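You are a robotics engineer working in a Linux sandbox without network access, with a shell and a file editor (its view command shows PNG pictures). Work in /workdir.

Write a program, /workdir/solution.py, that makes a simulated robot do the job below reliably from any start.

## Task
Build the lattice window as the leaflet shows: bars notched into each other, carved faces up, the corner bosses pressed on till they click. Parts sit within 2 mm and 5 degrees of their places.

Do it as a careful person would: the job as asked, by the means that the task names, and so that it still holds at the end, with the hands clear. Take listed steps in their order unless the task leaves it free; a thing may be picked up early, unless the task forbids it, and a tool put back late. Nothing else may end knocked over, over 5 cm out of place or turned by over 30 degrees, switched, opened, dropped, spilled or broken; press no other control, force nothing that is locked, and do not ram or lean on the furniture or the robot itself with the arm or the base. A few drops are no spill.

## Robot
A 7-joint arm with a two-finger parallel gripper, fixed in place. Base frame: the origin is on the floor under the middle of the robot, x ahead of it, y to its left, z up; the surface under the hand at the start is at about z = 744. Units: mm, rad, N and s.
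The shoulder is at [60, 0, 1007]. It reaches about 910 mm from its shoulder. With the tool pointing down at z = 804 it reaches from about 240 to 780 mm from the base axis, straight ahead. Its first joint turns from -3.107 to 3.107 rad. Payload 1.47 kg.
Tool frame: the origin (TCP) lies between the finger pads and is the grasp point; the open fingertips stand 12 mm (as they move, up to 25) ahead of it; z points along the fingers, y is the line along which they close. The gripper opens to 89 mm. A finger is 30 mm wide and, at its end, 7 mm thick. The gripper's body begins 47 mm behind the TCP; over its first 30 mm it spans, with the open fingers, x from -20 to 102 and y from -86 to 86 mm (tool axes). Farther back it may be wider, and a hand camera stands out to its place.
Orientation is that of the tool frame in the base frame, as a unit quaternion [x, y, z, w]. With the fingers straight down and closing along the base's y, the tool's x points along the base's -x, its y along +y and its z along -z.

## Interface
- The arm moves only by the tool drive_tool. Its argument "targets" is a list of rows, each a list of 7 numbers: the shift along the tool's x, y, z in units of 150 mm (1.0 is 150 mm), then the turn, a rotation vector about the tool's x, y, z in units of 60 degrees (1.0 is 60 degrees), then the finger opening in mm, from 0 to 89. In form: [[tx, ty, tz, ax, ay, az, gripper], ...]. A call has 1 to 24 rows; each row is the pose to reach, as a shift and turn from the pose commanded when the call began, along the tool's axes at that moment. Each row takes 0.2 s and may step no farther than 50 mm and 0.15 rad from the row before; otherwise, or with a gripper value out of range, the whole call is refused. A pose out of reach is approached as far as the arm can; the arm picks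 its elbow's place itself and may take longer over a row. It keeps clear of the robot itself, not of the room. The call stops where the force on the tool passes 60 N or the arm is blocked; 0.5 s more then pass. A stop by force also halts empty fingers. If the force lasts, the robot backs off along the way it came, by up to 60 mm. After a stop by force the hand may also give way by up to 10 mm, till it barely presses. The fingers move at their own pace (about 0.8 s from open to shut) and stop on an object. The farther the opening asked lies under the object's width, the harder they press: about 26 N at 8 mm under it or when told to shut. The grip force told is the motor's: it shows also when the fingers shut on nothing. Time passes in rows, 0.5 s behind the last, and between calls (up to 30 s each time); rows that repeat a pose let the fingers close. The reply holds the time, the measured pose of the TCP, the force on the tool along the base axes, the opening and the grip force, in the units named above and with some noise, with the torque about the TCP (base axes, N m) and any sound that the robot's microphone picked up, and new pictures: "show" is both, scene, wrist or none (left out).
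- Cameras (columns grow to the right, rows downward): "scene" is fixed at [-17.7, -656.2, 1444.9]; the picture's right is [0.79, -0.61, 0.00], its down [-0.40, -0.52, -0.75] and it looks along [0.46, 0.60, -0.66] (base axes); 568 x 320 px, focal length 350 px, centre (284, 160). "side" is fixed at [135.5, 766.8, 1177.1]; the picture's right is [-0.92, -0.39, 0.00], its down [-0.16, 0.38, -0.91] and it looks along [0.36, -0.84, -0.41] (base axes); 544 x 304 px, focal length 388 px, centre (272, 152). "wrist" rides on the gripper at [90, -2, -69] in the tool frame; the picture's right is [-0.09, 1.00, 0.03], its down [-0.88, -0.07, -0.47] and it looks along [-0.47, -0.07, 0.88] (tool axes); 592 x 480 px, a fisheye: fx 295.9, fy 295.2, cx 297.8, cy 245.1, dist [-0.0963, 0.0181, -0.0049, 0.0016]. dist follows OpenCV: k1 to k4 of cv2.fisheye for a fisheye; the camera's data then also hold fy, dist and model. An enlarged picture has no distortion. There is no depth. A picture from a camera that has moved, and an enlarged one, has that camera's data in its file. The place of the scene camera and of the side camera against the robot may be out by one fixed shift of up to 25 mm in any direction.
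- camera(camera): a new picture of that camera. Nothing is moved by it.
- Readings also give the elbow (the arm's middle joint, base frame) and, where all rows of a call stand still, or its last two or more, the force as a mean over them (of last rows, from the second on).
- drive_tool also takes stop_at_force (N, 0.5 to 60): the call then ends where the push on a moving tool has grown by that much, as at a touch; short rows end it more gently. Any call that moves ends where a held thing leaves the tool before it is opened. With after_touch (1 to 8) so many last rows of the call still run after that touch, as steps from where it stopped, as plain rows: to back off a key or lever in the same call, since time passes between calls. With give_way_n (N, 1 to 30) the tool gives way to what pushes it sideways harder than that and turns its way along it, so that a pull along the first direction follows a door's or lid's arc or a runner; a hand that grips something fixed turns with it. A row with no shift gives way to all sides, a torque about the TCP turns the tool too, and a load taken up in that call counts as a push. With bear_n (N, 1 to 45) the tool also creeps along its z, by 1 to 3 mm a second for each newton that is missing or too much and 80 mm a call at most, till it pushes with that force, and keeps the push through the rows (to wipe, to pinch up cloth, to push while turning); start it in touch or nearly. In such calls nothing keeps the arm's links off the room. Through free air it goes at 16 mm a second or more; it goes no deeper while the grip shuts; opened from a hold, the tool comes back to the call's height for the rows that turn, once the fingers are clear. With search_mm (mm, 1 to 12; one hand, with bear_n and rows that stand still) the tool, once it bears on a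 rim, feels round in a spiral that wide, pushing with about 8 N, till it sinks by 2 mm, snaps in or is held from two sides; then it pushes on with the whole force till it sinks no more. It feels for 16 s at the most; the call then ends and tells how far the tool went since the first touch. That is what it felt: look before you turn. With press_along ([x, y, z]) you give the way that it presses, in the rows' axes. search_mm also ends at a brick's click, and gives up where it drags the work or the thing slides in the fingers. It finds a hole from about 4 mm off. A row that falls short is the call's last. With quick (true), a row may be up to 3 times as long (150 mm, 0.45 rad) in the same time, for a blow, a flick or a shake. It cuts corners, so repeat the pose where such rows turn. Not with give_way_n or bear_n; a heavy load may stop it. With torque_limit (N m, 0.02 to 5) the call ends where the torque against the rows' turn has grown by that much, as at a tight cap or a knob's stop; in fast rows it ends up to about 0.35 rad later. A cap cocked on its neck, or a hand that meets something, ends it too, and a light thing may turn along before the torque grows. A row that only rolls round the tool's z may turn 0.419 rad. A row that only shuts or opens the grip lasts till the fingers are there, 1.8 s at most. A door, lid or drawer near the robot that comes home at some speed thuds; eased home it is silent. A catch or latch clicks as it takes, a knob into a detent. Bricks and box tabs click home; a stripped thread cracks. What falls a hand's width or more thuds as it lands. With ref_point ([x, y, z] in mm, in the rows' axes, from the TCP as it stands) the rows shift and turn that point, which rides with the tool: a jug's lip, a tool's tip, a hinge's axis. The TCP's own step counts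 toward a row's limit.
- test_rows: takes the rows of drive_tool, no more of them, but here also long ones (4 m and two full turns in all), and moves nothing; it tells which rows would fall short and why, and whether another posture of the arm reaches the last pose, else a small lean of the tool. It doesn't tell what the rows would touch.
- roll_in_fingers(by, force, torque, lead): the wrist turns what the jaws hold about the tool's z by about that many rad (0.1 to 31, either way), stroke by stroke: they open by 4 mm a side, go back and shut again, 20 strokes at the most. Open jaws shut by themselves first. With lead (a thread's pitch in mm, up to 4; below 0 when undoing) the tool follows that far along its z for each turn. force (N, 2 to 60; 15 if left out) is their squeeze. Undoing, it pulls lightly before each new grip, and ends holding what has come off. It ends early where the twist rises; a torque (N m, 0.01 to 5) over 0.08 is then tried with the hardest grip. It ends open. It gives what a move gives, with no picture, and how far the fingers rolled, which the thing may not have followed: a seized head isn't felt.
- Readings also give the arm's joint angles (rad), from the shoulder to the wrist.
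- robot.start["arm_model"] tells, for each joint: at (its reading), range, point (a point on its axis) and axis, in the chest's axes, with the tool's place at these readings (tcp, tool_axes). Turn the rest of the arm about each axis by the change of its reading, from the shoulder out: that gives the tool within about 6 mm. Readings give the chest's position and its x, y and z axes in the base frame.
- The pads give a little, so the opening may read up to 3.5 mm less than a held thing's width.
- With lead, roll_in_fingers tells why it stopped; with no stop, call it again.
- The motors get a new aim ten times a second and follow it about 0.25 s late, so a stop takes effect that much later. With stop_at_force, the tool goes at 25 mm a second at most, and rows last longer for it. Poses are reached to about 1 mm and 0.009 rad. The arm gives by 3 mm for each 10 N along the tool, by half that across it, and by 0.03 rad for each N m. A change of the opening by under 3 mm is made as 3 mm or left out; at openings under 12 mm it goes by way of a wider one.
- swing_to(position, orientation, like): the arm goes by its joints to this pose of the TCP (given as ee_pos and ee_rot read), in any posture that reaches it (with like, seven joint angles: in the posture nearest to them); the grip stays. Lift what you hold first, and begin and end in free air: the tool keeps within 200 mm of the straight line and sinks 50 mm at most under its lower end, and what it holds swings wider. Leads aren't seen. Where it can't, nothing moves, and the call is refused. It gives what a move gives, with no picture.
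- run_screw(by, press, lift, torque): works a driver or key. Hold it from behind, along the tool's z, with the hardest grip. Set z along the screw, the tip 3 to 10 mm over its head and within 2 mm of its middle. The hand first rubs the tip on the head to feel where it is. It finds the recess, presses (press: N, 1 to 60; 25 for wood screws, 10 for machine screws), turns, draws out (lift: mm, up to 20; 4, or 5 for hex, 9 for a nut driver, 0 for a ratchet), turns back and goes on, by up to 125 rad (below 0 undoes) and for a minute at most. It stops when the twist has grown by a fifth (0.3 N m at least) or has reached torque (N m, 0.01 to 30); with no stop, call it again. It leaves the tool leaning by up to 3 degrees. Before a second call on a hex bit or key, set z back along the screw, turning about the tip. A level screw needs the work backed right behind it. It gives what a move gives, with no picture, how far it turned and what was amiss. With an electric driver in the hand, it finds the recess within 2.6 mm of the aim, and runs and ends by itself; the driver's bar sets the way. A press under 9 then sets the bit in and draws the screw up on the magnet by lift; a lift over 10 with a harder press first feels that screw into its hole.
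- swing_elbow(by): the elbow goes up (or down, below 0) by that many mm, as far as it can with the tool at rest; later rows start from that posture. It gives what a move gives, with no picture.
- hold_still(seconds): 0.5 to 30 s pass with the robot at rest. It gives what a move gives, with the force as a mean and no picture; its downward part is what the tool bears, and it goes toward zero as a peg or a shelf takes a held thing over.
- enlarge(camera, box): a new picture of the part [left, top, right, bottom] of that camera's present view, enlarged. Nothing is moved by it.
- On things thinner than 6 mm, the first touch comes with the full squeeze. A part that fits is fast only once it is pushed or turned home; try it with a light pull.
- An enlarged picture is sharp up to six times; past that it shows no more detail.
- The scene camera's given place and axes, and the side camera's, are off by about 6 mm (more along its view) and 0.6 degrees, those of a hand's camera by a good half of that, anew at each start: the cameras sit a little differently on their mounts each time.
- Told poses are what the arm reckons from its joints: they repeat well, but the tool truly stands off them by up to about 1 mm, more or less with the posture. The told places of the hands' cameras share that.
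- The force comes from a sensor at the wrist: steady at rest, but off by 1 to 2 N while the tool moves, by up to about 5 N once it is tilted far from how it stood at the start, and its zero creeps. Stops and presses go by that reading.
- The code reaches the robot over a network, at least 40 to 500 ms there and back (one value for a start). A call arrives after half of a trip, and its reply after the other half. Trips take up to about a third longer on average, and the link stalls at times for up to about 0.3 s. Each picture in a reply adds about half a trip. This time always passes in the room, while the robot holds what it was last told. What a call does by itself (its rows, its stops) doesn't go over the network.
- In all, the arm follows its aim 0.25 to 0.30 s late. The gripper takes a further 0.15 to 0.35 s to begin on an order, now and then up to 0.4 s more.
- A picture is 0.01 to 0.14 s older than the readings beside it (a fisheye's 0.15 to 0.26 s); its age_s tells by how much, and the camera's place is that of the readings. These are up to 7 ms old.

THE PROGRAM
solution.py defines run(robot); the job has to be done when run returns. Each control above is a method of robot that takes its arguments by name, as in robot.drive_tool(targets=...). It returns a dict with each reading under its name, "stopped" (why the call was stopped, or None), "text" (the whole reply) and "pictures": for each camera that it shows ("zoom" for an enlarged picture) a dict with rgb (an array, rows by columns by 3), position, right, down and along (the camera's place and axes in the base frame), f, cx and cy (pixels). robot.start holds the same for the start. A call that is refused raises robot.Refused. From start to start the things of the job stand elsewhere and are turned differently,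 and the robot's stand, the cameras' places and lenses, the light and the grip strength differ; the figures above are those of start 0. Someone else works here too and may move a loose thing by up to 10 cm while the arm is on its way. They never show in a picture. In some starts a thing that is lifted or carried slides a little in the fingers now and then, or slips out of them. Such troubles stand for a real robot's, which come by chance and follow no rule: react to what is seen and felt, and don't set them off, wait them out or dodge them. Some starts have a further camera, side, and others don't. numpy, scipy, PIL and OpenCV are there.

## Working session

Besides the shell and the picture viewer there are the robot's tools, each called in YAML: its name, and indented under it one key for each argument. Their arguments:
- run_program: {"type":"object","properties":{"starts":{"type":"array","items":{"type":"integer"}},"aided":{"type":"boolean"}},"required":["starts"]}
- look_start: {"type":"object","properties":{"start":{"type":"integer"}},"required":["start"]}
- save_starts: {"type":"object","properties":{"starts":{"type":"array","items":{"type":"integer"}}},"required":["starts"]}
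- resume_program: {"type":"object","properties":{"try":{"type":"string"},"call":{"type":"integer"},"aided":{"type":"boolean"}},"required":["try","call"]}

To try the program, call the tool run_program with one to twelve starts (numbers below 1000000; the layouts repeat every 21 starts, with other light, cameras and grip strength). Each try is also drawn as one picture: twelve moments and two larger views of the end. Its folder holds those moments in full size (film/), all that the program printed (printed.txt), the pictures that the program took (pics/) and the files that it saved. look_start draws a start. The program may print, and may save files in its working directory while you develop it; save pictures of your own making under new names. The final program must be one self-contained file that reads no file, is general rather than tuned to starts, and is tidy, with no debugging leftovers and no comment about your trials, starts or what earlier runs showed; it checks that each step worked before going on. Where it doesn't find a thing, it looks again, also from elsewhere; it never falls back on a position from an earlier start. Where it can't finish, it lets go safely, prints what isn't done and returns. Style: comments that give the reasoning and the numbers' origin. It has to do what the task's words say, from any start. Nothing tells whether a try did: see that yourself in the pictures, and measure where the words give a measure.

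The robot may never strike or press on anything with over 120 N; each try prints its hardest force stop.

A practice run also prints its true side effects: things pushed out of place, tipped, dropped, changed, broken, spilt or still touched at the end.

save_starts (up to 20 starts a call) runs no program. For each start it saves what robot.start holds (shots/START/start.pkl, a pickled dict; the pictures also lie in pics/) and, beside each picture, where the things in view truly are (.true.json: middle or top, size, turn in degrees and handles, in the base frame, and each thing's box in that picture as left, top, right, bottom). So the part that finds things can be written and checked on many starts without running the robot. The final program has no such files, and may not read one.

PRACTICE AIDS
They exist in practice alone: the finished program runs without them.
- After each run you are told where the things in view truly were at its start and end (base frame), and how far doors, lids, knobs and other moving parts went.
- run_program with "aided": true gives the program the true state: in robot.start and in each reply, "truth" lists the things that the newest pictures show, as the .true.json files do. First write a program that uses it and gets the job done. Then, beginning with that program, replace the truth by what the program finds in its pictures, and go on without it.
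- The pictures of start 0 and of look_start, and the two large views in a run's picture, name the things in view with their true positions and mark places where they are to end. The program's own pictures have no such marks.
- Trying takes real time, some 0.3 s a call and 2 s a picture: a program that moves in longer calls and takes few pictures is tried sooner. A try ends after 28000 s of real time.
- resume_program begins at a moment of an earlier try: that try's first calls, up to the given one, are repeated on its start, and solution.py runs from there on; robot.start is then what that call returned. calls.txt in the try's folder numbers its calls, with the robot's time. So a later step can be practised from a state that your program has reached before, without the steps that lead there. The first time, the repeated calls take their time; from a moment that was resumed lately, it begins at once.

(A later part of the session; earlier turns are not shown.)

View /tmp/m.png

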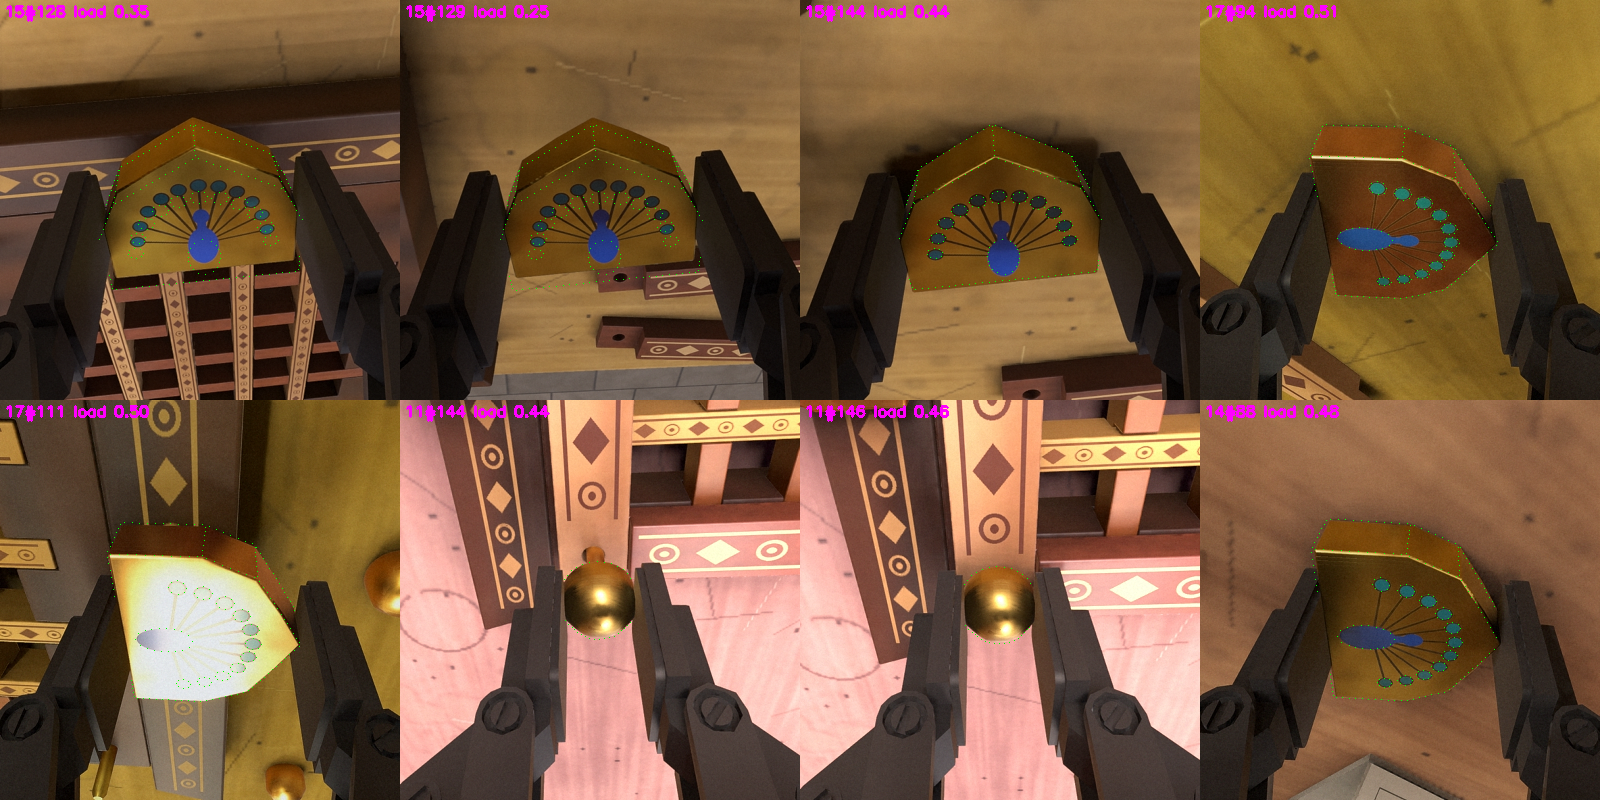

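```bash
cd /workdir && wc -l src/*.py && cat build.sh
```

```text
   215 src/10_geom.py
   116 src/20_parts.py
   206 src/30_vision.py
   134 src/35_search.py
   241 src/40_arm.py
   176 src/50_bench.py
   154 src/55_room.py
   366 src/60_scene.py
   214 src/65_plan.py
   338 src/70_build.py
  2160 total
#!/bin/sh
cd /workdir; cat src/[0-9]*.py "$@" > solution.py; cat src/[0-9]*.py > dev/sol.py; python3 -m py_compile solution.py; rm -rf __pycache__
```

```bash
cd /workdir && cat src/70_build.py
```

```text
# ----------------------------------------------------------------------------
# Building
# ----------------------------------------------------------------------------

MAX_MOVES = 14  # for one seat: fetching, turning over and fresh tries, all told
SEATED = 1.6  # mm; the task allows 2, and the pictures measure to some 0.4


class Builder:
    def __init__(self, robot):
        self.arm = Arm(robot)
        self.scene = Scene(self.arm)
        self.planner = Planner(self.scene)
        self.seats = leaflet_seats()
        self.width = 0.0  # of the load, between the pads
        self.last_seen = None  # where the piece being worked on was last known to be

    def open_seats(self):
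        return [seat for seat in self.seats if seat.piece is None]

    def build(self):
        scene = self.scene
        scene.find_frame()
        scene.touch_bench()
        scene.survey()
        print("missing", scene.missing(), len(scene.loose))  # DBG
        while self.open_seats():
            self.fill([seat for seat in self.open_seats()
                       if seat.kind == self.open_seats()[0].kind])

    def fill(self, seats):
        """Fills one of these seats, which all belong to the same step of the leaflet."""
        self.planner.whim = 0.0
        for _ in range(MAX_MOVES):
            piece = self.choose(seats[0].kind)
            seat = min(seats, key=lambda seat: seat.miss(piece, self.scene.frame))
            try:
                self.advance(piece, seat)
            except Setback as setback:
                print(f"{piece.kind}: {setback}")
                piece.setbacks += 1
                self.planner.whim += 0.1
                self.recover(seat)
            if seat.piece:
                return
        raise Setback(f"a {seats[0].kind} wouldn't go in")

    def choose(self, kind):
        """The next piece: one that lies on top of something, else the nearest to the frame."""
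        scene = self.scene
        places = list(self.arm.from_polar([(*spot, 0, 0, 0, 0) for spot in SURVEY])[:, :3, 3])
        if self.last_seen is not None:
            places.sort(key=lambda place: np.linalg.norm((place - self.last_seen)[:2]))
        for twist, place in itertools.product((0.1, -1.5), places):
            pieces = [piece for piece in scene.loose if piece.kind == kind]
            if pieces:
                return min(pieces, key=lambda piece: 100 * piece.setbacks - 30 * piece.middle[2]
                           + np.linalg.norm(piece.middle - scene.frame.middle))
            scene.search(place, twist)
        raise Setback(f"no {kind} is to be found on the bench")

    def advance(self, piece, seat):
        """Takes the piece once: to its seat if it can go there, else to a better lie."""
        scene, planner = self.scene, self.planner
        self.last_seen = piece.middle
        if seat.miss(piece, scene.frame)[0] < SEATED and self.finish(piece, seat):
            return
        grasp, rest = planner.for_seat(piece, seat), None
        # If the piece is hemmed in, a neighbour is laid aside.
        movable = [piece] + [other for other in scene.loose
                             if other is not piece and other.gap(piece.skin).min() < 20]
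        while grasp is None:
            if not movable:
                raise Setback("the fingers can't get at it")
            piece = movable.pop(0)
            grasp, rest = planner.for_bench(piece)
        print("PICK", piece.kind, piece.middle, "att", attitude(piece.shape, piece.pose), "seat" if rest is None else "bench", grasp.text, "t", self.arm.reply["t"])  # DBG
        self.pick(piece, grasp)
        if rest is not None:
            self.put_down(rest)
        elif not self.finish(self.insert(seat), seat):
            raise Setback("it doesn't sit in its place")

    def recover(self, seat):
        """Frees the hand, then looks afresh at the frame and round where the trouble was."""
        scene, arm = self.scene, self.arm
        if self.still_holds():
            up = (arm.pose @ scene.load.pose)[2, :3]
            facing = max(SQUARE_TURNS, key=lambda facing: facing[2, :3] @ up)
            try:
                self.put_down(scene.load.shape.resting(facing), wary=True)
            except Setback as setback:
                print(f"setting it down: {setback}")
        self.let_go()
        scene.refind_frame()
        for twist in (0.9, -1.3, 2.2):
            scene.search(self.last_seen, twist)
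            if seat.kind not in scene.missing():
                break

    def still_holds(self):
        """Checks the load by the opening, since fingers that lose it shut farther."""
        if self.scene.load:
            self.arm.rest()
            self.last_seen = carry(self.arm.pose, self.scene.load.middle)
            if self.arm.opening < self.width - 5:
                self.scene.load = None
        return self.scene.load is not None

    def let_go(self):
        """Lowers any load straight down until it rests, opens the fingers and lifts them clear."""
        arm = self.arm
        with contextlib.suppress(Setback):
            if self.still_holds():
                arm.feel(at_height(arm.aim, self.scene.bench_z + 15), 3, pace=3)
        self.scene.load = None
        arm.set_grip(max(arm.grip, arm.opening + RELEASE_GAP))
        arm.move(arm.aim @ shift(z=-50))

    def pick(self, piece, grasp):
        arm, scene = self.arm, self.scene
        arm.grip = grasp.opening
        planned, tool = piece.middle, piece.pose @ inverse(grasp.held)
        # It is looked at as a whole, and again at the last moment: someone may move it.
        for pose in (scene.vantage(planned, tool, 150 + 0.5 * piece.shape.size[0]),
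                     tool @ shift(z=-35)):
            scene.go(pose)
            if not scene.confirm(piece) or np.linalg.norm(piece.middle - planned) > 6:
                raise Setback("it is no longer where it lay")
        tool = piece.pose @ inverse(grasp.held)
        arm.move(tool @ shift(z=-25))
        if arm.feel(tool, 5, pace=4) and offset(arm.pose, tool)[2] > 2:
            raise Setback("the fingers met something on the way down")
        arm.set_grip(grasp.width - 10)  # the firmest grip comes at 8 mm under the width
        print("  grip", arm.opening, round(grasp.width, 1), arm.force, offset(tool, arm.pose) * MM)  # DBG
        if not -3.6 < arm.opening - grasp.width < 2 + 15 * abs(grasp.roll):
            arm.set_grip(grasp.opening)
            raise Setback(f"the fingers didn't close on its width of {grasp.width:.0f} mm")
        # The pads square the piece up and bring it to their middle.
        held = inverse(arm.pose) @ piece.pose
        across = held[:3, :3] @ grasp.facing[1, :3]
        held = turn_about((0, 0, tip_reach(grasp.width) - 4), np.cross(across, (0, -1, 0))) @ held
        scene.loose.remove(piece)
        scene.load, self.width = Piece(piece.kind, piece.shape, held), grasp.width
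        scene.load.pose = shift(y=-scene.load.middle[1]) @ held
        try:
            self.check_load()
        except Setback:
            scene.load = None  # it is left lying, since its ends might reach anywhere
            raise

    def check_load(self):
        """Measures how the load sits in the fingers. Returns how far (mm) it has slid."""
        if not self.still_holds():
            raise Setback("it has slipped out of the fingers")
        arm, load = self.arm, self.scene.load
        shape, before = load.shape, load.corners
        shown = np.vstack([load.skin[load.skin[:, 0] > -30], (0, 0, 25)])
        view = arm.view(carry(arm.pose, around(shown, 12)))
        pose, score = held_fit(shape, load.pose, view)
        print("  load", offset(load.pose, inverse(view.tool) @ pose) * MM, round(score, 2))  # DBG
        record("load", score, [view], [Piece(load.kind, shape, pose)], [], view.tool @ load.pose)  # DBG
        if score < 0.4:  # the dark pads hide some of its outline
            raise Setback("it doesn't sit in the fingers as it should")
        load.pose = inverse(view.tool) @ pose
        return np.linalg.norm(load.corners - before, axis=1).max()

    def release(self, gap):
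        """Opens the fingers and draws them off. Returns the piece, loose again."""
        arm, scene = self.arm, self.scene
        piece, scene.load = scene.load, None
        piece.pose = arm.pose @ piece.pose
        scene.loose.append(piece)
        self.last_seen = piece.middle
        arm.set_grip(self.width + gap)
        arm.move(arm.aim @ shift(z=-35), pace=10)
        return piece

    def put_down(self, rest, wary=False):
        arm, scene = self.arm, self.scene
        arm.move(shift(z=25) @ arm.aim)
        seat = next(seat for seat in self.open_seats() if seat.kind == scene.load.kind)
        pose = self.planner.free_spot(rest, seat)
        scene.go(shift(z=50 if wary else 22) @ pose @ inverse(scene.load.pose), wary)
        self.check_load()
        tool = pose @ inverse(scene.load.pose)
        arm.move(shift(z=14) @ tool)
        if not arm.feel(shift(z=-8) @ tool, 3):
            raise Setback("the bench isn't to be felt under it")
        print("  put", pose[:3, 3], offset(tool, arm.pose) * MM, arm.joints)  # DBG
        self.release(16).pose = pose

    def insert(self, seat):
        """Brings the load into its seat and lets go. Returns the piece."""
        arm, scene, load = self.arm, self.scene, self.scene.load
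        depth = seat.depth * load.shape.scale

        def goal():
            pose = self.planner.seating(seat, load.pose, self.width - 2, slack=3)[1]
            if pose is None or load.pose[2, 2] > -np.cos(0.12):
                raise Setback("as it sits in the fingers, the hand has no room at the seat")
            return pose @ inverse(load.pose)

        scene.go(shift(z=depth + 12) @ goal())
        for _ in range(3):
            # One camera can't tell just where a small piece has slid to: it is taken anew.
            if self.check_load() > 2 and not load.shape.is_long:
                raise Setback("it has slid in the fingers")
            view = arm.view(carry(arm.pose, [(-15, -80, 40), (-15, 80, 40), (120, 0, 40)]))
            scene.track_frame(view)
            tool = goal()
            ends = carry(load.pose, [(side * load.shape.size[0] / 2, 0, 0) for side in (-1, 1)])
            arm.home_in(shift(z=depth + 2) @ tool, ends, 0.3)
            if self.lower(seat, tool[2, 3]) < depth - 3:
                return self.release(RELEASE_GAP)
            arm.move(at_height(arm.aim, tool[2, 3] + depth + 12), pace=5)
        raise Setback("it catches on the way into its seat")

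    def lower(self, seat, floor):
        """Feels down toward the tool height `floor`. Returns how far over its seat the load stays."""
        arm, scene, load = self.arm, self.scene, self.scene.load
        clicks, enough = arm.clicks, seat.drop * load.shape.scale + 3
        # The widest rub is the seat's play and the aim's error together.
        for force, radius in ((3, 0.7), (5, 1.2), (6, 1.7), (8, 0)):
            arm.feel(at_height(arm.aim, floor - 2), force)
            over = arm.pose[2, 3] - floor
            print("   left", round(over, 1), arm.force)  # DBG
            if over < enough or not radius:
                self.check_load()  # an end that is caught makes it swing in the fingers
                over = seat.miss(Piece(load.kind, load.shape, arm.pose @ load.pose), scene.frame)[1]
                print("   over", round(over, 1))  # DBG
            if over < enough or arm.clicks > clicks or not radius:
                return over
            arm.rub(at_height(arm.aim, arm.pose[2, 3] - 1.2), radius)  # that much give is 4 N

    def finish(self, piece, seat):
        """Checks a piece that lies in its seat and presses it home. Returns whether it sits."""
        arm, scene = self.arm, self.scene
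        beside, over = self.inspect(piece, seat)
        if piece.kind == BOSS and beside < 2 * SEATED and over < seat.depth:
            # Every boss clicks once, be it while it is put on or under this press.
            clicks = 1 + sum(other.kind == BOSS for other in scene.built)
            over = self.press(piece, seat, 0,
                              lambda push: push > (12 if arm.clicks >= clicks else 52))
            if arm.clicks < clicks:
                return False
            piece.pose, beside = seat.poses(scene.frame)[0], 0  # it clicks only on its pin
        for _ in range(2):
            if piece.kind != BOSS and beside < SEATED <= over < seat.depth - 2:
                slope = piece.pose[2, 0] * (piece.pose[:3, 0] @ seat.poses(scene.frame)[0][:3, 0])
                self.press(piece, seat, np.clip(20 * slope, -0.37, 0.37), lambda push: push > 8)
                beside, over = self.inspect(piece, seat)
        if max(beside, over) < SEATED:
            scene.loose.remove(piece)
            scene.built.append(piece)
            seat.piece = piece
        return seat.piece is piece

    def over_seat(self, piece, seat, along=0.0):
        """The tool pose with shut fingertips on the seated piece's top, or None."""
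        length, _, height = piece.shape.size
        held = inverse(shift(z=height + tip_reach(0)) @ FINGERS_DOWN)
        pose = self.planner.seating(seat, held, 0, slack=20)[1]
        if pose is None:
            raise Setback("the hand can't get over the seat")
        return shift(*seat.poses(self.scene.frame)[0][:3, 0] * along * length) @ pose @ inverse(held)

    def inspect(self, piece, seat):
        """Measures from two sides how far the piece is beside and over its seat."""
        arm, scene, shape = self.arm, self.scene, piece.shape
        tool, views = self.over_seat(piece, seat), []
        for back, up in ((5, 45), (75, 75)):
            scene.go(tool @ shift(-back, 0, -up))
            views.append(arm.view(around(piece.middle, 70 + shape.size[0] / 4)))
            seen = scene.frame.pose
            scene.track_frame(views[-1])
        views[0].align(seen, scene.frame.pose)
        piece.pose = min(seat.poses(scene.frame),
                         key=lambda pose: np.linalg.norm(offset(pose, piece.pose)[3:]))
        first = piece.pose  # DBG
        slope = (0.12, 0.008) if shape.is_long else None
        steps = steps_grid((3, 1), (3, 1), (10, 0.8), None, slope, None) + (0, 0, 8.8, 0, 0, 0)
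        freedom = (2, 2, 3, 0.01, 0.03 if shape.is_long else 0.01, 0.02)
        blockers = scene.blockers(piece)
        piece.pose, piece.score = best_of(
            [fit(shape, piece.pose, views, freedom, 1.5, blockers),
             best_fit(shape, piece.pose, views, steps, 0.9, freedom, blockers)])
        print("  inspect", np.array(seat.miss(piece, scene.frame)), offset(seat.poses(scene.frame)[0], piece.pose)[:3], round(piece.score, 2))  # DBG
        record("inspect", piece.score, views, [piece], blockers, first)  # DBG
        if piece.score < STILL_THERE:
            scene.loose.remove(piece)
            raise Setback("it isn't to be seen at its seat")
        return seat.miss(piece, scene.frame)

    def press(self, piece, seat, along, enough):
        """Presses on the piece with shut fingers, harder and harder until `enough`(N) holds.

        Returns how far over its place it was then felt to be.
        """
        arm, scene = self.arm, self.scene
        top = self.over_seat(piece, seat, along)
        scene.go(shift(z=30) @ top)
        arm.set_grip(0)
        idle = arm.force
        arm.move(shift(z=seat.depth + 3) @ top)
        arm.feel(shift(z=-4) @ top, 3)
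        touch, spot = arm.aim, arm.pose[:2, 3]
        print("   touch", round(arm.pose[2, 3] - top[2, 3], 2))  # DBG
        for _ in range(20):
            push = arm.force - idle
            if enough(push[2]) or arm.pose[2, 3] < top[2, 3] - 5:
                break
            # The arm bends sideways under the load, which would drag the frame along.
            aside = 0.7 * (spot - arm.pose[:2, 3]) + 0.12 * push[:2]
            arm.drive([shift(*aside, -1.6) @ arm.aim])
        if piece.kind != BOSS:  # a shoulder that rests on its neighbour's edge has to slip past it
            arm.rub(arm.aim, 1.5)
        print("   pressed", round(arm.pose[2, 3] - top[2, 3], 2), arm.force - idle, arm.pose[:2, 3] - spot)  # DBG
        over = arm.pose[2, 3] - top[2, 3]
        arm.drive(arm.line(arm.aim, touch, 5) + arm.line(touch, shift(z=30) @ top, 10))
        return over


def run(robot):
    builder = Builder(robot)
    try:
        builder.build()
    except (Setback, robot.Refused) as trouble:
        print(f"Stopped: {trouble}")
    with contextlib.suppress(Setback, robot.Refused):
        builder.let_go()
    left = collections.Counter(seat.kind for seat in builder.open_seats())
    if left:
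        print("Not in place:", ", ".join(f"{count} x {kind}" for kind, count in left.items()))
    else:
        print("The lattice window is built.")
```

```bash
cd /workdir && cat src/10_geom.py src/20_parts.py src/30_vision.py
```

```text
import collections
import contextlib
import functools
import itertools

import cv2
import numpy as np
from scipy import ndimage
from scipy.spatial.transform import Rotation


# ----------------------------------------------------------------------------
# Poses (4 x 4 matrices, mm)
# ----------------------------------------------------------------------------

def shift(x=0.0, y=0.0, z=0.0):
    pose = np.eye(4)
    pose[:3, 3] = x, y, z
    return pose


def turn(x=0.0, y=0.0, z=0.0):
    pose = np.eye(4)
    pose[:3, :3] = cv2.Rodrigues(np.array([x, y, z], float))[0]
    return pose


def inverse(pose):
    back = np.eye(4)
    back[:3, :3] = pose[:3, :3].T
    back[:3, 3] = -pose[:3, 3] @ pose[:3, :3]
    return back


def carry(pose, points):
    return np.asarray(points, float) @ pose[:3, :3].T + pose[:3, 3]


def carry_each(poses, points):
    """The points as carried by each of many poses."""
    return np.asarray(points, float) @ poses[:, :3, :3].transpose(0, 2, 1) + poses[:, None, :3, 3]


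def turn_about(point, vector):
    return shift(*point) @ turn(*vector) @ shift(*-np.asarray(point))


def rotvec(pose):
    return Rotation.from_matrix(pose[:3, :3]).as_rotvec()


def yaw_of(pose):
    return np.arctan2(pose[1, 0], pose[0, 0])


def wrap(angle, period=2 * np.pi):
    return (angle + period / 2) % period - period / 2


def unit(vectors):
    return vectors / (np.linalg.norm(vectors, axis=-1, keepdims=True) + 1e-12)


def nudged(pose, step):
    """The pose shifted and turned by six numbers along its own axes."""
    return pose @ shift(*step[:3]) @ turn(*step[3:6])


def offset(pose, other):
    """The six numbers that nudge the first pose into the other."""
    between = inverse(pose) @ other
    return np.r_[between[:3, 3], rotvec(between)]


# ----------------------------------------------------------------------------
# Shapes: convex solids with their edges, and what is painted on them
# ----------------------------------------------------------------------------

EDGE_STEP = 2.0  # mm between the points at which an edge is looked for
BEVEL = 0.15  # corners are eased, so they show this far (mm) inside the sharp outline


def edge_points(a, b, face, other_face, kind, bright=(0, 0, 0), width=np.inf):
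    """Rows of point, direction, both face normals, brighter side, length, kind and width."""
    length = np.linalg.norm(b - a)
    count = max(1, int(length / EDGE_STEP + 0.37))
    return [np.r_[a + (b - a) * (k + 0.5) / count, (b - a) / length, face, other_face,
                  bright, length / count, kind, width] for k in range(count)]


CREASE, ROUNDED, PAINT = 0, 1, 2


class Solid:
    """A convex body, given as a stack of (outline, height), outlines anticlockwise."""

    def __init__(self, layers, kind=CREASE):
        self.rings = np.array([[(x, y, z) for x, y in outline] for outline, z in layers], float)
        self.kind = kind
        along = np.roll(self.rings, -1, 1) - self.rings
        self.sides = unit(np.cross(along[:-1], np.diff(self.rings, axis=0)))
        self.normals = np.vstack([self.sides.reshape(-1, 3), [0, 0, -1], [0, 0, 1]])
        self.corners = self.rings.reshape(-1, 3)
        self.limits = (self.corners @ self.normals.T).max(0)
        self.middle = self.corners.mean(0)
        self.radius = np.linalg.norm(self.corners - self.middle, axis=1).max()

    def edges(self):
        layers, count = self.rings.shape[:2]
        rows = []
        for i, k in itertools.product(range(layers), range(count)):
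            below = self.sides[i - 1, k] if i else (0, 0, -1)
            above = self.sides[i, k] if i < layers - 1 else (0, 0, 1)
            here = self.rings[i, k]
            rows += edge_points(here, self.rings[i, (k + 1) % count], below, above, self.kind)
            if i < layers - 1:
                rows += edge_points(here, self.rings[i + 1, k], self.sides[i, k - 1], above,
                                    self.kind)
        return np.array(rows)

    def gap(self, points):
        """About how far each point lies outside (below 0: inside)."""
        return (points @ self.normals.T - self.limits).max(-1)

    def hides(self, points, rays):
        """Which of the rays, from the points to the eye, pass through the body."""
        hidden = np.zeros(len(points), bool)
        to_middle = self.middle - points
        near = (to_middle ** 2).sum(1) - (to_middle * rays).sum(1) ** 2 < self.radius ** 2
        if near.any():
            rate = rays[near] @ self.normals.T + 1e-9
            meet = (self.limits - 0.02 - points[near] @ self.normals.T) / rate
            enter = np.where(rate < 0, meet, 0).max(1)
            hidden[near] = np.maximum(enter, 0) < np.where(rate > 0, meet, np.inf).min(1)
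        return hidden


class Shape:
    """A rigid thing. Its origin is in the middle of its underside, x runs along it."""

    def __init__(self, solids, paint=(), scale=1.0):
        self.solids, self.scale = solids, scale
        rows = list(paint)
        for solid in solids:
            edges = solid.edges()
            for other in solids:  # a seam between two solids is no edge
                if other is not solid:
                    edges = edges[other.gap(edges[:, :3]) > 0.05]
            rows += list(edges)
        self.edges = np.array(rows)

    @property
    def corners(self):
        return np.vstack([solid.corners for solid in self.solids]) * self.scale

    @property
    def size(self):
        return np.ptp(self.corners, axis=0)

    @property
    def skin(self):
        """Points all over its edges, some 6 mm apart."""
        return self.edges[self.edges[:, 16] != PAINT][::3, :3] * self.scale

    @property
    def is_long(self):
        return self.size[0] > 3 * self.size[1]

    def resting(self, rotation):
        """Its pose when it lies, so turned, on the middle of the plane z = 0."""
        corners = carry(rotation, self.corners)
        low, high = corners.min(0), corners.max(0)
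        return shift(*-(low + high)[:2] / 2, -low[2]) @ rotation

    def gap(self, pose, points):
        local = carry(inverse(pose), points) / self.scale
        return np.min([solid.gap(local) for solid in self.solids], 0) * self.scale

    def hides(self, pose, points, eye):
        local = carry(inverse(pose), points)
        rays = unit(carry(inverse(pose), eye) - local)
        return np.any([solid.hides(local / self.scale, rays) for solid in self.solids], 0)


def rectangle(x0, x1, y0, y1):
    (x0, x1), (y0, y1) = sorted((x0, x1)), sorted((y0, y1))
    return [(x0, y0), (x1, y0), (x1, y1), (x0, y1)]


def oval(x, y, a, b, count=12):
    """A polygon whose sides touch the ellipse at their middles."""
    angles = (np.arange(count) + 0.5) * 2 * np.pi / count
    grow = 1 / np.cos(np.pi / count)
    return list(zip(x + a * grow * np.cos(angles), y + b * grow * np.sin(angles)))


def prism(outline, z0, z1):
    return Solid([(outline, z0), (outline, z1)])


def block(x0, x1, y0, y1, z0, z1):
    return prism(rectangle(x0, x1, y0, y1), z0, z1)


def turned(x, y, profile, count):
    return Solid([(oval(x, y, r, r, count), z) for r, z in profile], ROUNDED)


def patch(outline, z, tone, facing=1):
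    """A painted patch on a level face; tone 1 is lighter than the face, -1 darker, 0 either."""
    ring = np.array([(x, y, z) for x, y in outline], float)
    rows, face, width = [], (0, 0, facing), np.ptp(outline, axis=0).min()
    for a, b in zip(ring, np.roll(ring, -1, 0)):
        rows += edge_points(a, b, face, face, PAINT, tone * unit(np.cross((0, 0, 1), b - a)), width)
    return rows


# ----------------------------------------------------------------------------
# The kit. Sizes are in mm, measured in rectified close-ups, for a kit whose
# mouldings are 200 long. The kit at hand is this one times a common scale,
# which is measured on its frame.
# ----------------------------------------------------------------------------

DARK, PALE, SIDE, CROSS = "dark bar", "pale bar", "side moulding", "cross moulding"
CREST, BOSS, FRAME = "crest", "boss", "frame"
SLOTS = (-48, -16, 16, 48)  # middles of the frame's slots and of the bars' notches
SLOT_FLOOR, FRAME_TOP, MOULDING_TOP = 8, 24, 36
PIN, PIN_TOP = 88, 44  # the corner pins stand at (+-PIN, +-PIN)
PEG_X, PEG_Y, PEG_TOP = 16, 120, 34  # the crest's two pegs on the lintel
CREST_Y = 132  # the crest's middle when it sits on them
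PAINT_RISE = 0.3  # the carving shows this far over its face


def carving(half_length, count, half_width, line, y, z, tone):
    """A carved band: two lines, and between them rings and diamonds by turns from both ends."""
    pitch, z, rows = 2 * half_length / count, z + PAINT_RISE, []
    for side in (-1, 1):
        middle = y + side * half_width
        rows += patch(rectangle(-half_length, half_length, middle - line / 2, middle + line / 2),
                      z, tone)
        for k in range(count // 2):
            x, a, b = side * (half_length - (k + 0.5) * pitch), 0.42 * pitch, 0.7 * half_width
            diamond = [(x + a, y), (x, y + b), (x - a, y), (x, y - b)]
            rows += patch(diamond if k % 2 else oval(x, y, 0.7 * a, 0.85 * b), z, tone)
    return rows


def hole(x, y, z, facing):
    return patch(oval(x, y, 3.8, 3.8), z, -1, facing)


def teeth(half_length):
    """The stretches between the four notches, which are 11 wide."""
    ends = [-half_length] + [x + side for x in SLOTS for side in (-5.5, 5.5)] + [half_length]
    return list(zip(ends[::2], ends[1::2]))


def frame_shape():
    """x runs along the lintel, y from the sill to the lintel."""
    inner, slot_end, outer, top = 75, 87.7, 104, FRAME_TOP
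    solids = [prism([(-127.7, outer), (127.7, outer), (139.8, 137.9), (-139.8, 137.9)], 0, top),
              prism([(116, -outer), (-116, -outer), (-127.7, -123.9), (127.7, -123.9)], 0, top)]
    for s in (-1, 1):
        solids += [block(s * slot_end, s * outer, -slot_end, slot_end, 0, top),
                   block(-outer, outer, s * slot_end, s * outer, 0, top),
                   block(s * inner, s * slot_end, -inner, inner, 0, SLOT_FLOOR),
                   block(-slot_end, slot_end, s * inner, s * slot_end, 0, SLOT_FLOOR),
                   turned(s * PEG_X, PEG_Y, [(2.95, top), (2.95, PEG_TOP - 1), (2, PEG_TOP)], 16)]
        solids += [block(s * inner, s * slot_end, a, b, SLOT_FLOOR, top) for a, b in teeth(inner)]
        solids += [block(a, b, s * inner, s * slot_end, SLOT_FLOOR, top)
                   for a, b in teeth(slot_end)]
        solids += [turned(s * PIN, y, [(2.95, top), (2.95, PIN_TOP - 2.4), (1.8, PIN_TOP)], 16)
                   for y in (-PIN, PIN)]
    return Shape(solids, carving(125, 16, 6.38, 1.5, 121, top, 1)
                 + carving(113, 14, 6.38, 1.5, -114, top, 1))


def crest_shape():
    """The tip points along y. The peacock has a body and a fan of eleven eyes."""
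    half, z = [(28, -24), (28, -2.1), (22.1, 10.9)], 14 + PAINT_RISE
    paint = patch(oval(0, -12.6, 4.5, 7.65), z, 0)
    paint += hole(-PEG_X, PEG_Y - CREST_Y, 0, -1) + hole(PEG_X, PEG_Y - CREST_Y, 0, -1)
    for angle in np.linspace(-1.42, 1.42, 11):
        paint += patch(oval(19.05 * np.sin(angle), 22.6 * np.cos(angle) - 11.46, 2.1, 2.1, 8), z, 0)
    return Shape([prism(half + [(0, 24)] + [(-x, y) for x, y in half[::-1]], 0, 14)], paint)


def kit_shapes():
    def pin_holes(bottom, top):
        return [row for x in (-PIN, PIN) for row in hole(x, 0, bottom, -1) + hole(x, 0, top, 1)]

    return {
        FRAME: frame_shape(),
        DARK: Shape([block(-87, 87, -5, 5, 0, 8)]
                    + [block(a, b, -5, 5, 8, 16) for a, b in teeth(87)]),
        PALE: Shape([block(-87, 87, -5, 5, 8, 16)]
                    + [block(a, b, -5, 5, 0, 8) for a, b in teeth(87)],
                    carving(84, 20, 3.39, 0.9, 0, 16, -1)),
        SIDE: Shape([block(-100, 100, -12, 12, 0, 6), block(-75.5, 75.5, -12, 12, 6, 12)],
                    carving(73, 8, 7.66, 1.45, 0, 12, 1) + pin_holes(0, 6)),
        CROSS: Shape([block(-100, 100, -12, 12, 6, 12), block(-75.5, 75.5, -12, 12, 0, 6)],
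                     carving(73, 8, 7.66, 1.45, 0, 12, -1) + pin_holes(6, 12)),
        CREST: crest_shape(),
        BOSS: Shape([turned(0, 0, [(10.85, 0), (10.85, 8.6), (7.65, 13), (2.5, 15)], 32)],
                    hole(0, 0, 0, -1) + patch(oval(0, 0, 10.8, 10.8, 32), 0, 0, -1)),
    }


def tip_reach(opening):
    """How far the fingertips stand ahead of the TCP.

    They swing on links; this arc was fitted to touches of the bench at seven openings.
    """
    return np.sqrt(53 ** 2 - ((opening - 19) / 2) ** 2) - 27.9


@functools.lru_cache(maxsize=None)
def hand_shape(opening, whole=False):
    """Boxes round the gripper, in the tool frame; the whole hand has the wrist and camera too.

    By touch, a finger steps from 7 to 14 mm thick at 7.8 mm behind its tip.
    """
    tip, half = tip_reach(opening), opening / 2
    solids = [block(-40, 40, -60, 60, -60, -47)]
    for s in (-1, 1):
        solids += [block(-16, 16, s * (half - 0.5), s * (half + 8), tip - 40, tip + 0.5),
                   block(-12, 12, s * (half + 7), s * (half + 14.5), tip - 40, tip - 7),
                   block(-20, 20, s * (half - 0.5), s * (half + 35), -47, tip - 40)]
    if whole:
        solids += [block(-45, 45, -50, 50, -250, -75), block(70, 108, -25, 25, -100, -58)]
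    return Shape(solids)


# ----------------------------------------------------------------------------
# Pictures, and fitting a shape to the edges in them
# ----------------------------------------------------------------------------

def sample(image, pixels):
    pixels = np.asarray(pixels, np.float32)
    return cv2.remap(image, pixels[..., 0], pixels[..., 1], cv2.INTER_LINEAR)


def told_pose(picture):
    pose = shift(*picture["position"])
    axes = np.column_stack([picture["right"], picture["down"], picture["along"]])
    pose[:3, :3] = Rotation.from_matrix(axes).as_matrix()
    return pose


class View:
    """An enlarged (so undistorted) picture of the wrist camera."""

    def __init__(self, picture, tool, mount, opening):
        self.rgb = np.asarray(picture["rgb"], np.uint8)
        self.f = picture["f"]
        self.centre = np.array([picture["cx"], picture["cy"]]) - 0.5  # to pixel indices
        self.tool, self.mount = tool, mount
        self.opening, self.hand = opening, hand_shape(round(opening))
        smooth = cv2.GaussianBlur(self.rgb.astype(np.float32), (0, 0), 0.8)
        self.light = cv2.blur(smooth.mean(2), (9, 9))
        self.slope_u = cv2.Scharr(smooth, -1, 1, 0, scale=1 / 32)
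        self.slope_v = cv2.Scharr(smooth, -1, 0, 1, scale=1 / 32)
        self.grain = float(np.median(np.linalg.norm(self.slope_u[::3, ::3], axis=2)
                                     + np.linalg.norm(self.slope_v[::3, ::3], axis=2))) / 2

    @property
    def camera(self):
        return self.tool @ self.mount

    @property
    def eye(self):
        return self.camera[:3, 3]

    def align(self, seen, pose):
        """Corrects the camera's place so that a thing measured at `seen` comes out at `pose`."""
        self.mount = inverse(self.tool) @ pose @ inverse(seen) @ self.camera

    def coarse(self):
        """The same view at a third of the size, and rid of thin lines."""
        rgb = cv2.resize(cv2.medianBlur(self.rgb, 9), None, fx=1 / 3, fy=1 / 3,
                         interpolation=cv2.INTER_AREA)
        cx, cy = (self.centre + 0.5) / 3
        return View(dict(rgb=rgb, f=self.f / 3, cx=cx, cy=cy), self.tool, self.mount, self.opening)

    def project(self, points):
        local = carry(inverse(self.camera), points)
        return self.centre + self.f * local[..., :2] / np.maximum(local[..., 2:], 1e-3)

    def rays(self, pixels):
        flat = (np.asarray(pixels, float) - self.centre) / self.f
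        return np.concatenate([flat, np.ones_like(flat[..., :1])], -1) @ self.camera[:3, :3].T

    def holds(self, pixels, margin=3):
        last = np.array(self.rgb.shape[1::-1]) - 1
        return ((pixels > margin) & (pixels < last - margin)).all(-1)

    def free(self):
        """A mask of the pixels that the hand doesn't cover."""
        mask = np.ones(self.rgb.shape[:2], np.float32)
        for solid in self.hand.solids:
            outline = np.clip(self.project(carry(self.tool, solid.corners)), -2e4, 2e4)
            cv2.fillConvexPoly(mask, cv2.convexHull(outline.astype(np.int32)), 0)
        return mask


def visible_edges(shape, pose, view, others=()):
    """The rows of the shape's edges that the view shows, with the others in the way."""
    edges = shape.edges
    sight = carry(inverse(pose), view.eye) - edges[:, :3] * shape.scale
    facing = np.column_stack([(unit(sight) * edges[:, k:k + 3]).sum(1) for k in (6, 9)])
    keep = (facing.max(1) > 0) & ((edges[:, 16] != ROUNDED) | (facing.min(1) <= 0))
    sharpness = facing.max(1) * view.f / np.linalg.norm(sight, axis=1)  # px per mm of the face
    keep &= (edges[:, 16] != PAINT) | ((facing[:, 0] > 0.3) & (sharpness > 1.5 / edges[:, 17]))
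    keep &= np.abs((unit(sight) * edges[:, 3:6]).sum(1)) < 0.9  # not seen end on
    # A wall of some 10 mm that shows as under 2 px merges its two edges: use the nearer one.
    keep &= (edges[:, 16] != CREASE) | (sharpness > 0.2)
    points = carry(pose, edges[:, :3] * shape.scale)
    keep &= view.holds(view.project(points))
    for other, place in [(shape, pose), (view.hand, view.tool), *others]:
        keep[keep] = ~other.hides(place, points[keep], view.eye)
    edges = edges[keep]
    edges[:, :3] -= BEVEL * (edges[:, 6:9] + edges[:, 9:12]) * (edges[:, 16:17] == CREASE)
    return edges


def lengthwise(edges):
    return np.abs(edges[:, 3]) > 0.999


def drawn(edges, scale, pose, view):
    """The edges' points, pixels, directions in the picture and signs of their slopes."""
    points = carry(pose, edges[:, :3] * scale)
    pixels = view.project(points)
    along = unit(view.project(points + edges[:, 3:6] @ pose[:3, :3].T) - pixels)
    across = along[:, ::-1] * (1, -1)
    brighter = view.project(points + edges[:, 12:15] @ pose[:3, :3].T) - pixels
    return points, pixels, along, across, np.sign((brighter * across).sum(1).round(6))


def match_edges(edges, scale, pose, view, reach):
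    """Looks up to `reach` px across each edge point for the picture's edge.

    Returns the points, the normals of the planes through the eye and the found
    edges (in px per mm), the misses in px and how clear each edge is (0 to 1).
    """
    points, pixels, along, across, sign = drawn(edges, scale, pose, view)
    steps = np.arange(-np.ceil(reach) - 1, np.ceil(reach) + 2)
    line = pixels[:, None] + steps[:, None] * across[:, None]
    slope_u, slope_v = (sum(sample(slope, line + k * along[:, None]) for k in (-1.5, 0, 1.5)) / 3
                        for slope in (view.slope_u, view.slope_v))
    crossing = slope_u * across[:, :1, None] + slope_v * across[:, 1:, None]
    lengthwise = slope_u * along[:, :1, None] + slope_v * along[:, 1:, None]
    strength = np.linalg.norm(crossing, axis=2)
    fits = strength > 2 * np.linalg.norm(lengthwise, axis=2)
    fits &= crossing.sum(2) * sign[:, None] >= 0
    left, middle, right = strength[:, :-2], strength[:, 1:-1], strength[:, 2:]
    # The wood's figure and the camera's grain make slopes of about this size.
    floor = 1.5 * view.grain + 0.02 * sample(view.light, pixels[:, None])
    clear = middle ** 2 / (middle ** 2 + floor ** 2)
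    clear *= fits[:, 1:-1] & (middle >= left) & (middle > right) & (clear > 0.3)
    best = np.argmax(clear * middle ** 0.25 * np.exp(-(steps[1:-1] / reach) ** 2), axis=1)
    left, middle, right, clear = (values[np.arange(len(best)), best]
                                  for values in (left, middle, right, clear))
    peak = np.clip((right - left) / np.maximum(4 * middle - 2 * left - 2 * right, 1e-6), -1, 1)
    found = pixels + (steps[best + 1] + peak)[:, None] * across
    planes = unit(np.cross(view.rays(found), view.rays(found + along)))
    planes *= np.abs(((view.project(points + planes) - pixels) * across).sum(1))[:, None]
    return points, planes, ((points - view.eye) * planes).sum(1), clear


def edge_equations(edges, scale, pose, view, reach):
    """Weighted linear equations in the pose (6), the scale (1) and the camera's mount (6)."""
    points, planes, miss, clear = match_edges(edges, scale, pose, view, reach)
    own, seen = planes @ pose[:3, :3], planes @ view.camera[:3, :3]
    rates = np.column_stack([own, np.cross(edges[:, :3] * scale, own), (own * edges[:, :3]).sum(1),
                             -seen, np.cross(seen, carry(inverse(view.camera), points))])
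    return rates, miss, clear * edges[:, 15] / EDGE_STEP


def robust_step(rates, miss, weight, spread, prior, drift):
    """The least-squares step with outliers weighted down, drawn toward a prior."""
    step = np.zeros(rates.shape[1])
    for width in (2 * spread, spread, spread, spread):
        trust = weight / (1 + ((miss + rates @ step) / width) ** 2) ** 2 / spread ** 2
        normal = rates.T @ (rates * trust[:, None]) + np.diag(prior ** -2.0)
        step = -np.linalg.solve(normal, rates.T @ (trust * miss) + drift / prior ** 2)
    return step


def finest_reach(pose, view):
    """How far (px) from its place an edge is still looked for once a fit is done."""
    return max(2.5, 0.8 * view.f / np.linalg.norm(pose[:3, 3] - view.eye))


def agreement(shape, pose, views, others=()):
    """The share of the shape's visible edges that the views bear out (0 to 1).

    Lengthwise edges and the rest are judged apart, since any straight line,
    such as the bench's edge, bears out the lengthwise ones.
    """
    found, shown = np.zeros(2), np.zeros(2)
    for view in views:
        edges = visible_edges(shape, pose, view, others)
        if len(edges):
            reach = finest_reach(pose, view)
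            points, _, miss, clear = match_edges(edges, shape.scale, pose, view, reach)
            seen = (np.abs(miss) < 0.38 * reach) * np.minimum(clear / 0.6, 1)
            light = sample(view.light, view.project(points)[None])[0]
            plain = np.where((light > 25) & (light < 230), 1, 0.3)  # glare and gloom hide edges
            group = lengthwise(edges).astype(int)
            found += np.bincount(group, edges[:, 15] * seen, 2)
            shown += np.bincount(group, edges[:, 15] * np.maximum(seen, plain), 2)
    overall = found.sum() / max(shown.sum(), 20.0)
    return float(np.sqrt(np.prod((found + 10 * overall) / (shown + 10))))


def fit(shape, pose, views, freedom, reach=3.0, others=()):
    """Moves the pose until the shape's edges lie on those in the views.

    `freedom` is how far the pose is expected to be off, along and about its
    own axes; `reach` how far (mm) edges are first looked for.
    """
    first, freedom = pose, np.asarray(freedom, float)
    distance = np.mean([np.linalg.norm(pose[:3, 3] - view.eye) for view in views])
    finest = finest_reach(pose, views[0])
    widest = max(reach * views[0].f / distance, 1.2 * finest)
    for index, pixels in enumerate([widest, *np.geomspace(widest, finest, 6), finest]):
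        if index % 3 == 0:
            shown = [(visible_edges(shape, pose, view, others), view) for view in views]
        parts = [edge_equations(edges, shape.scale, pose, view, pixels)
                 for edges, view in shown if len(edges)]
        if not parts:
            return first, 0.0
        rates, miss, weight = (np.concatenate(values) for values in zip(*parts))
        pose = nudged(pose, robust_step(rates[:, :6], miss, weight, pixels / 3, freedom,
                                        offset(first, pose)))
    return pose, agreement(shape, pose, views, others)
```

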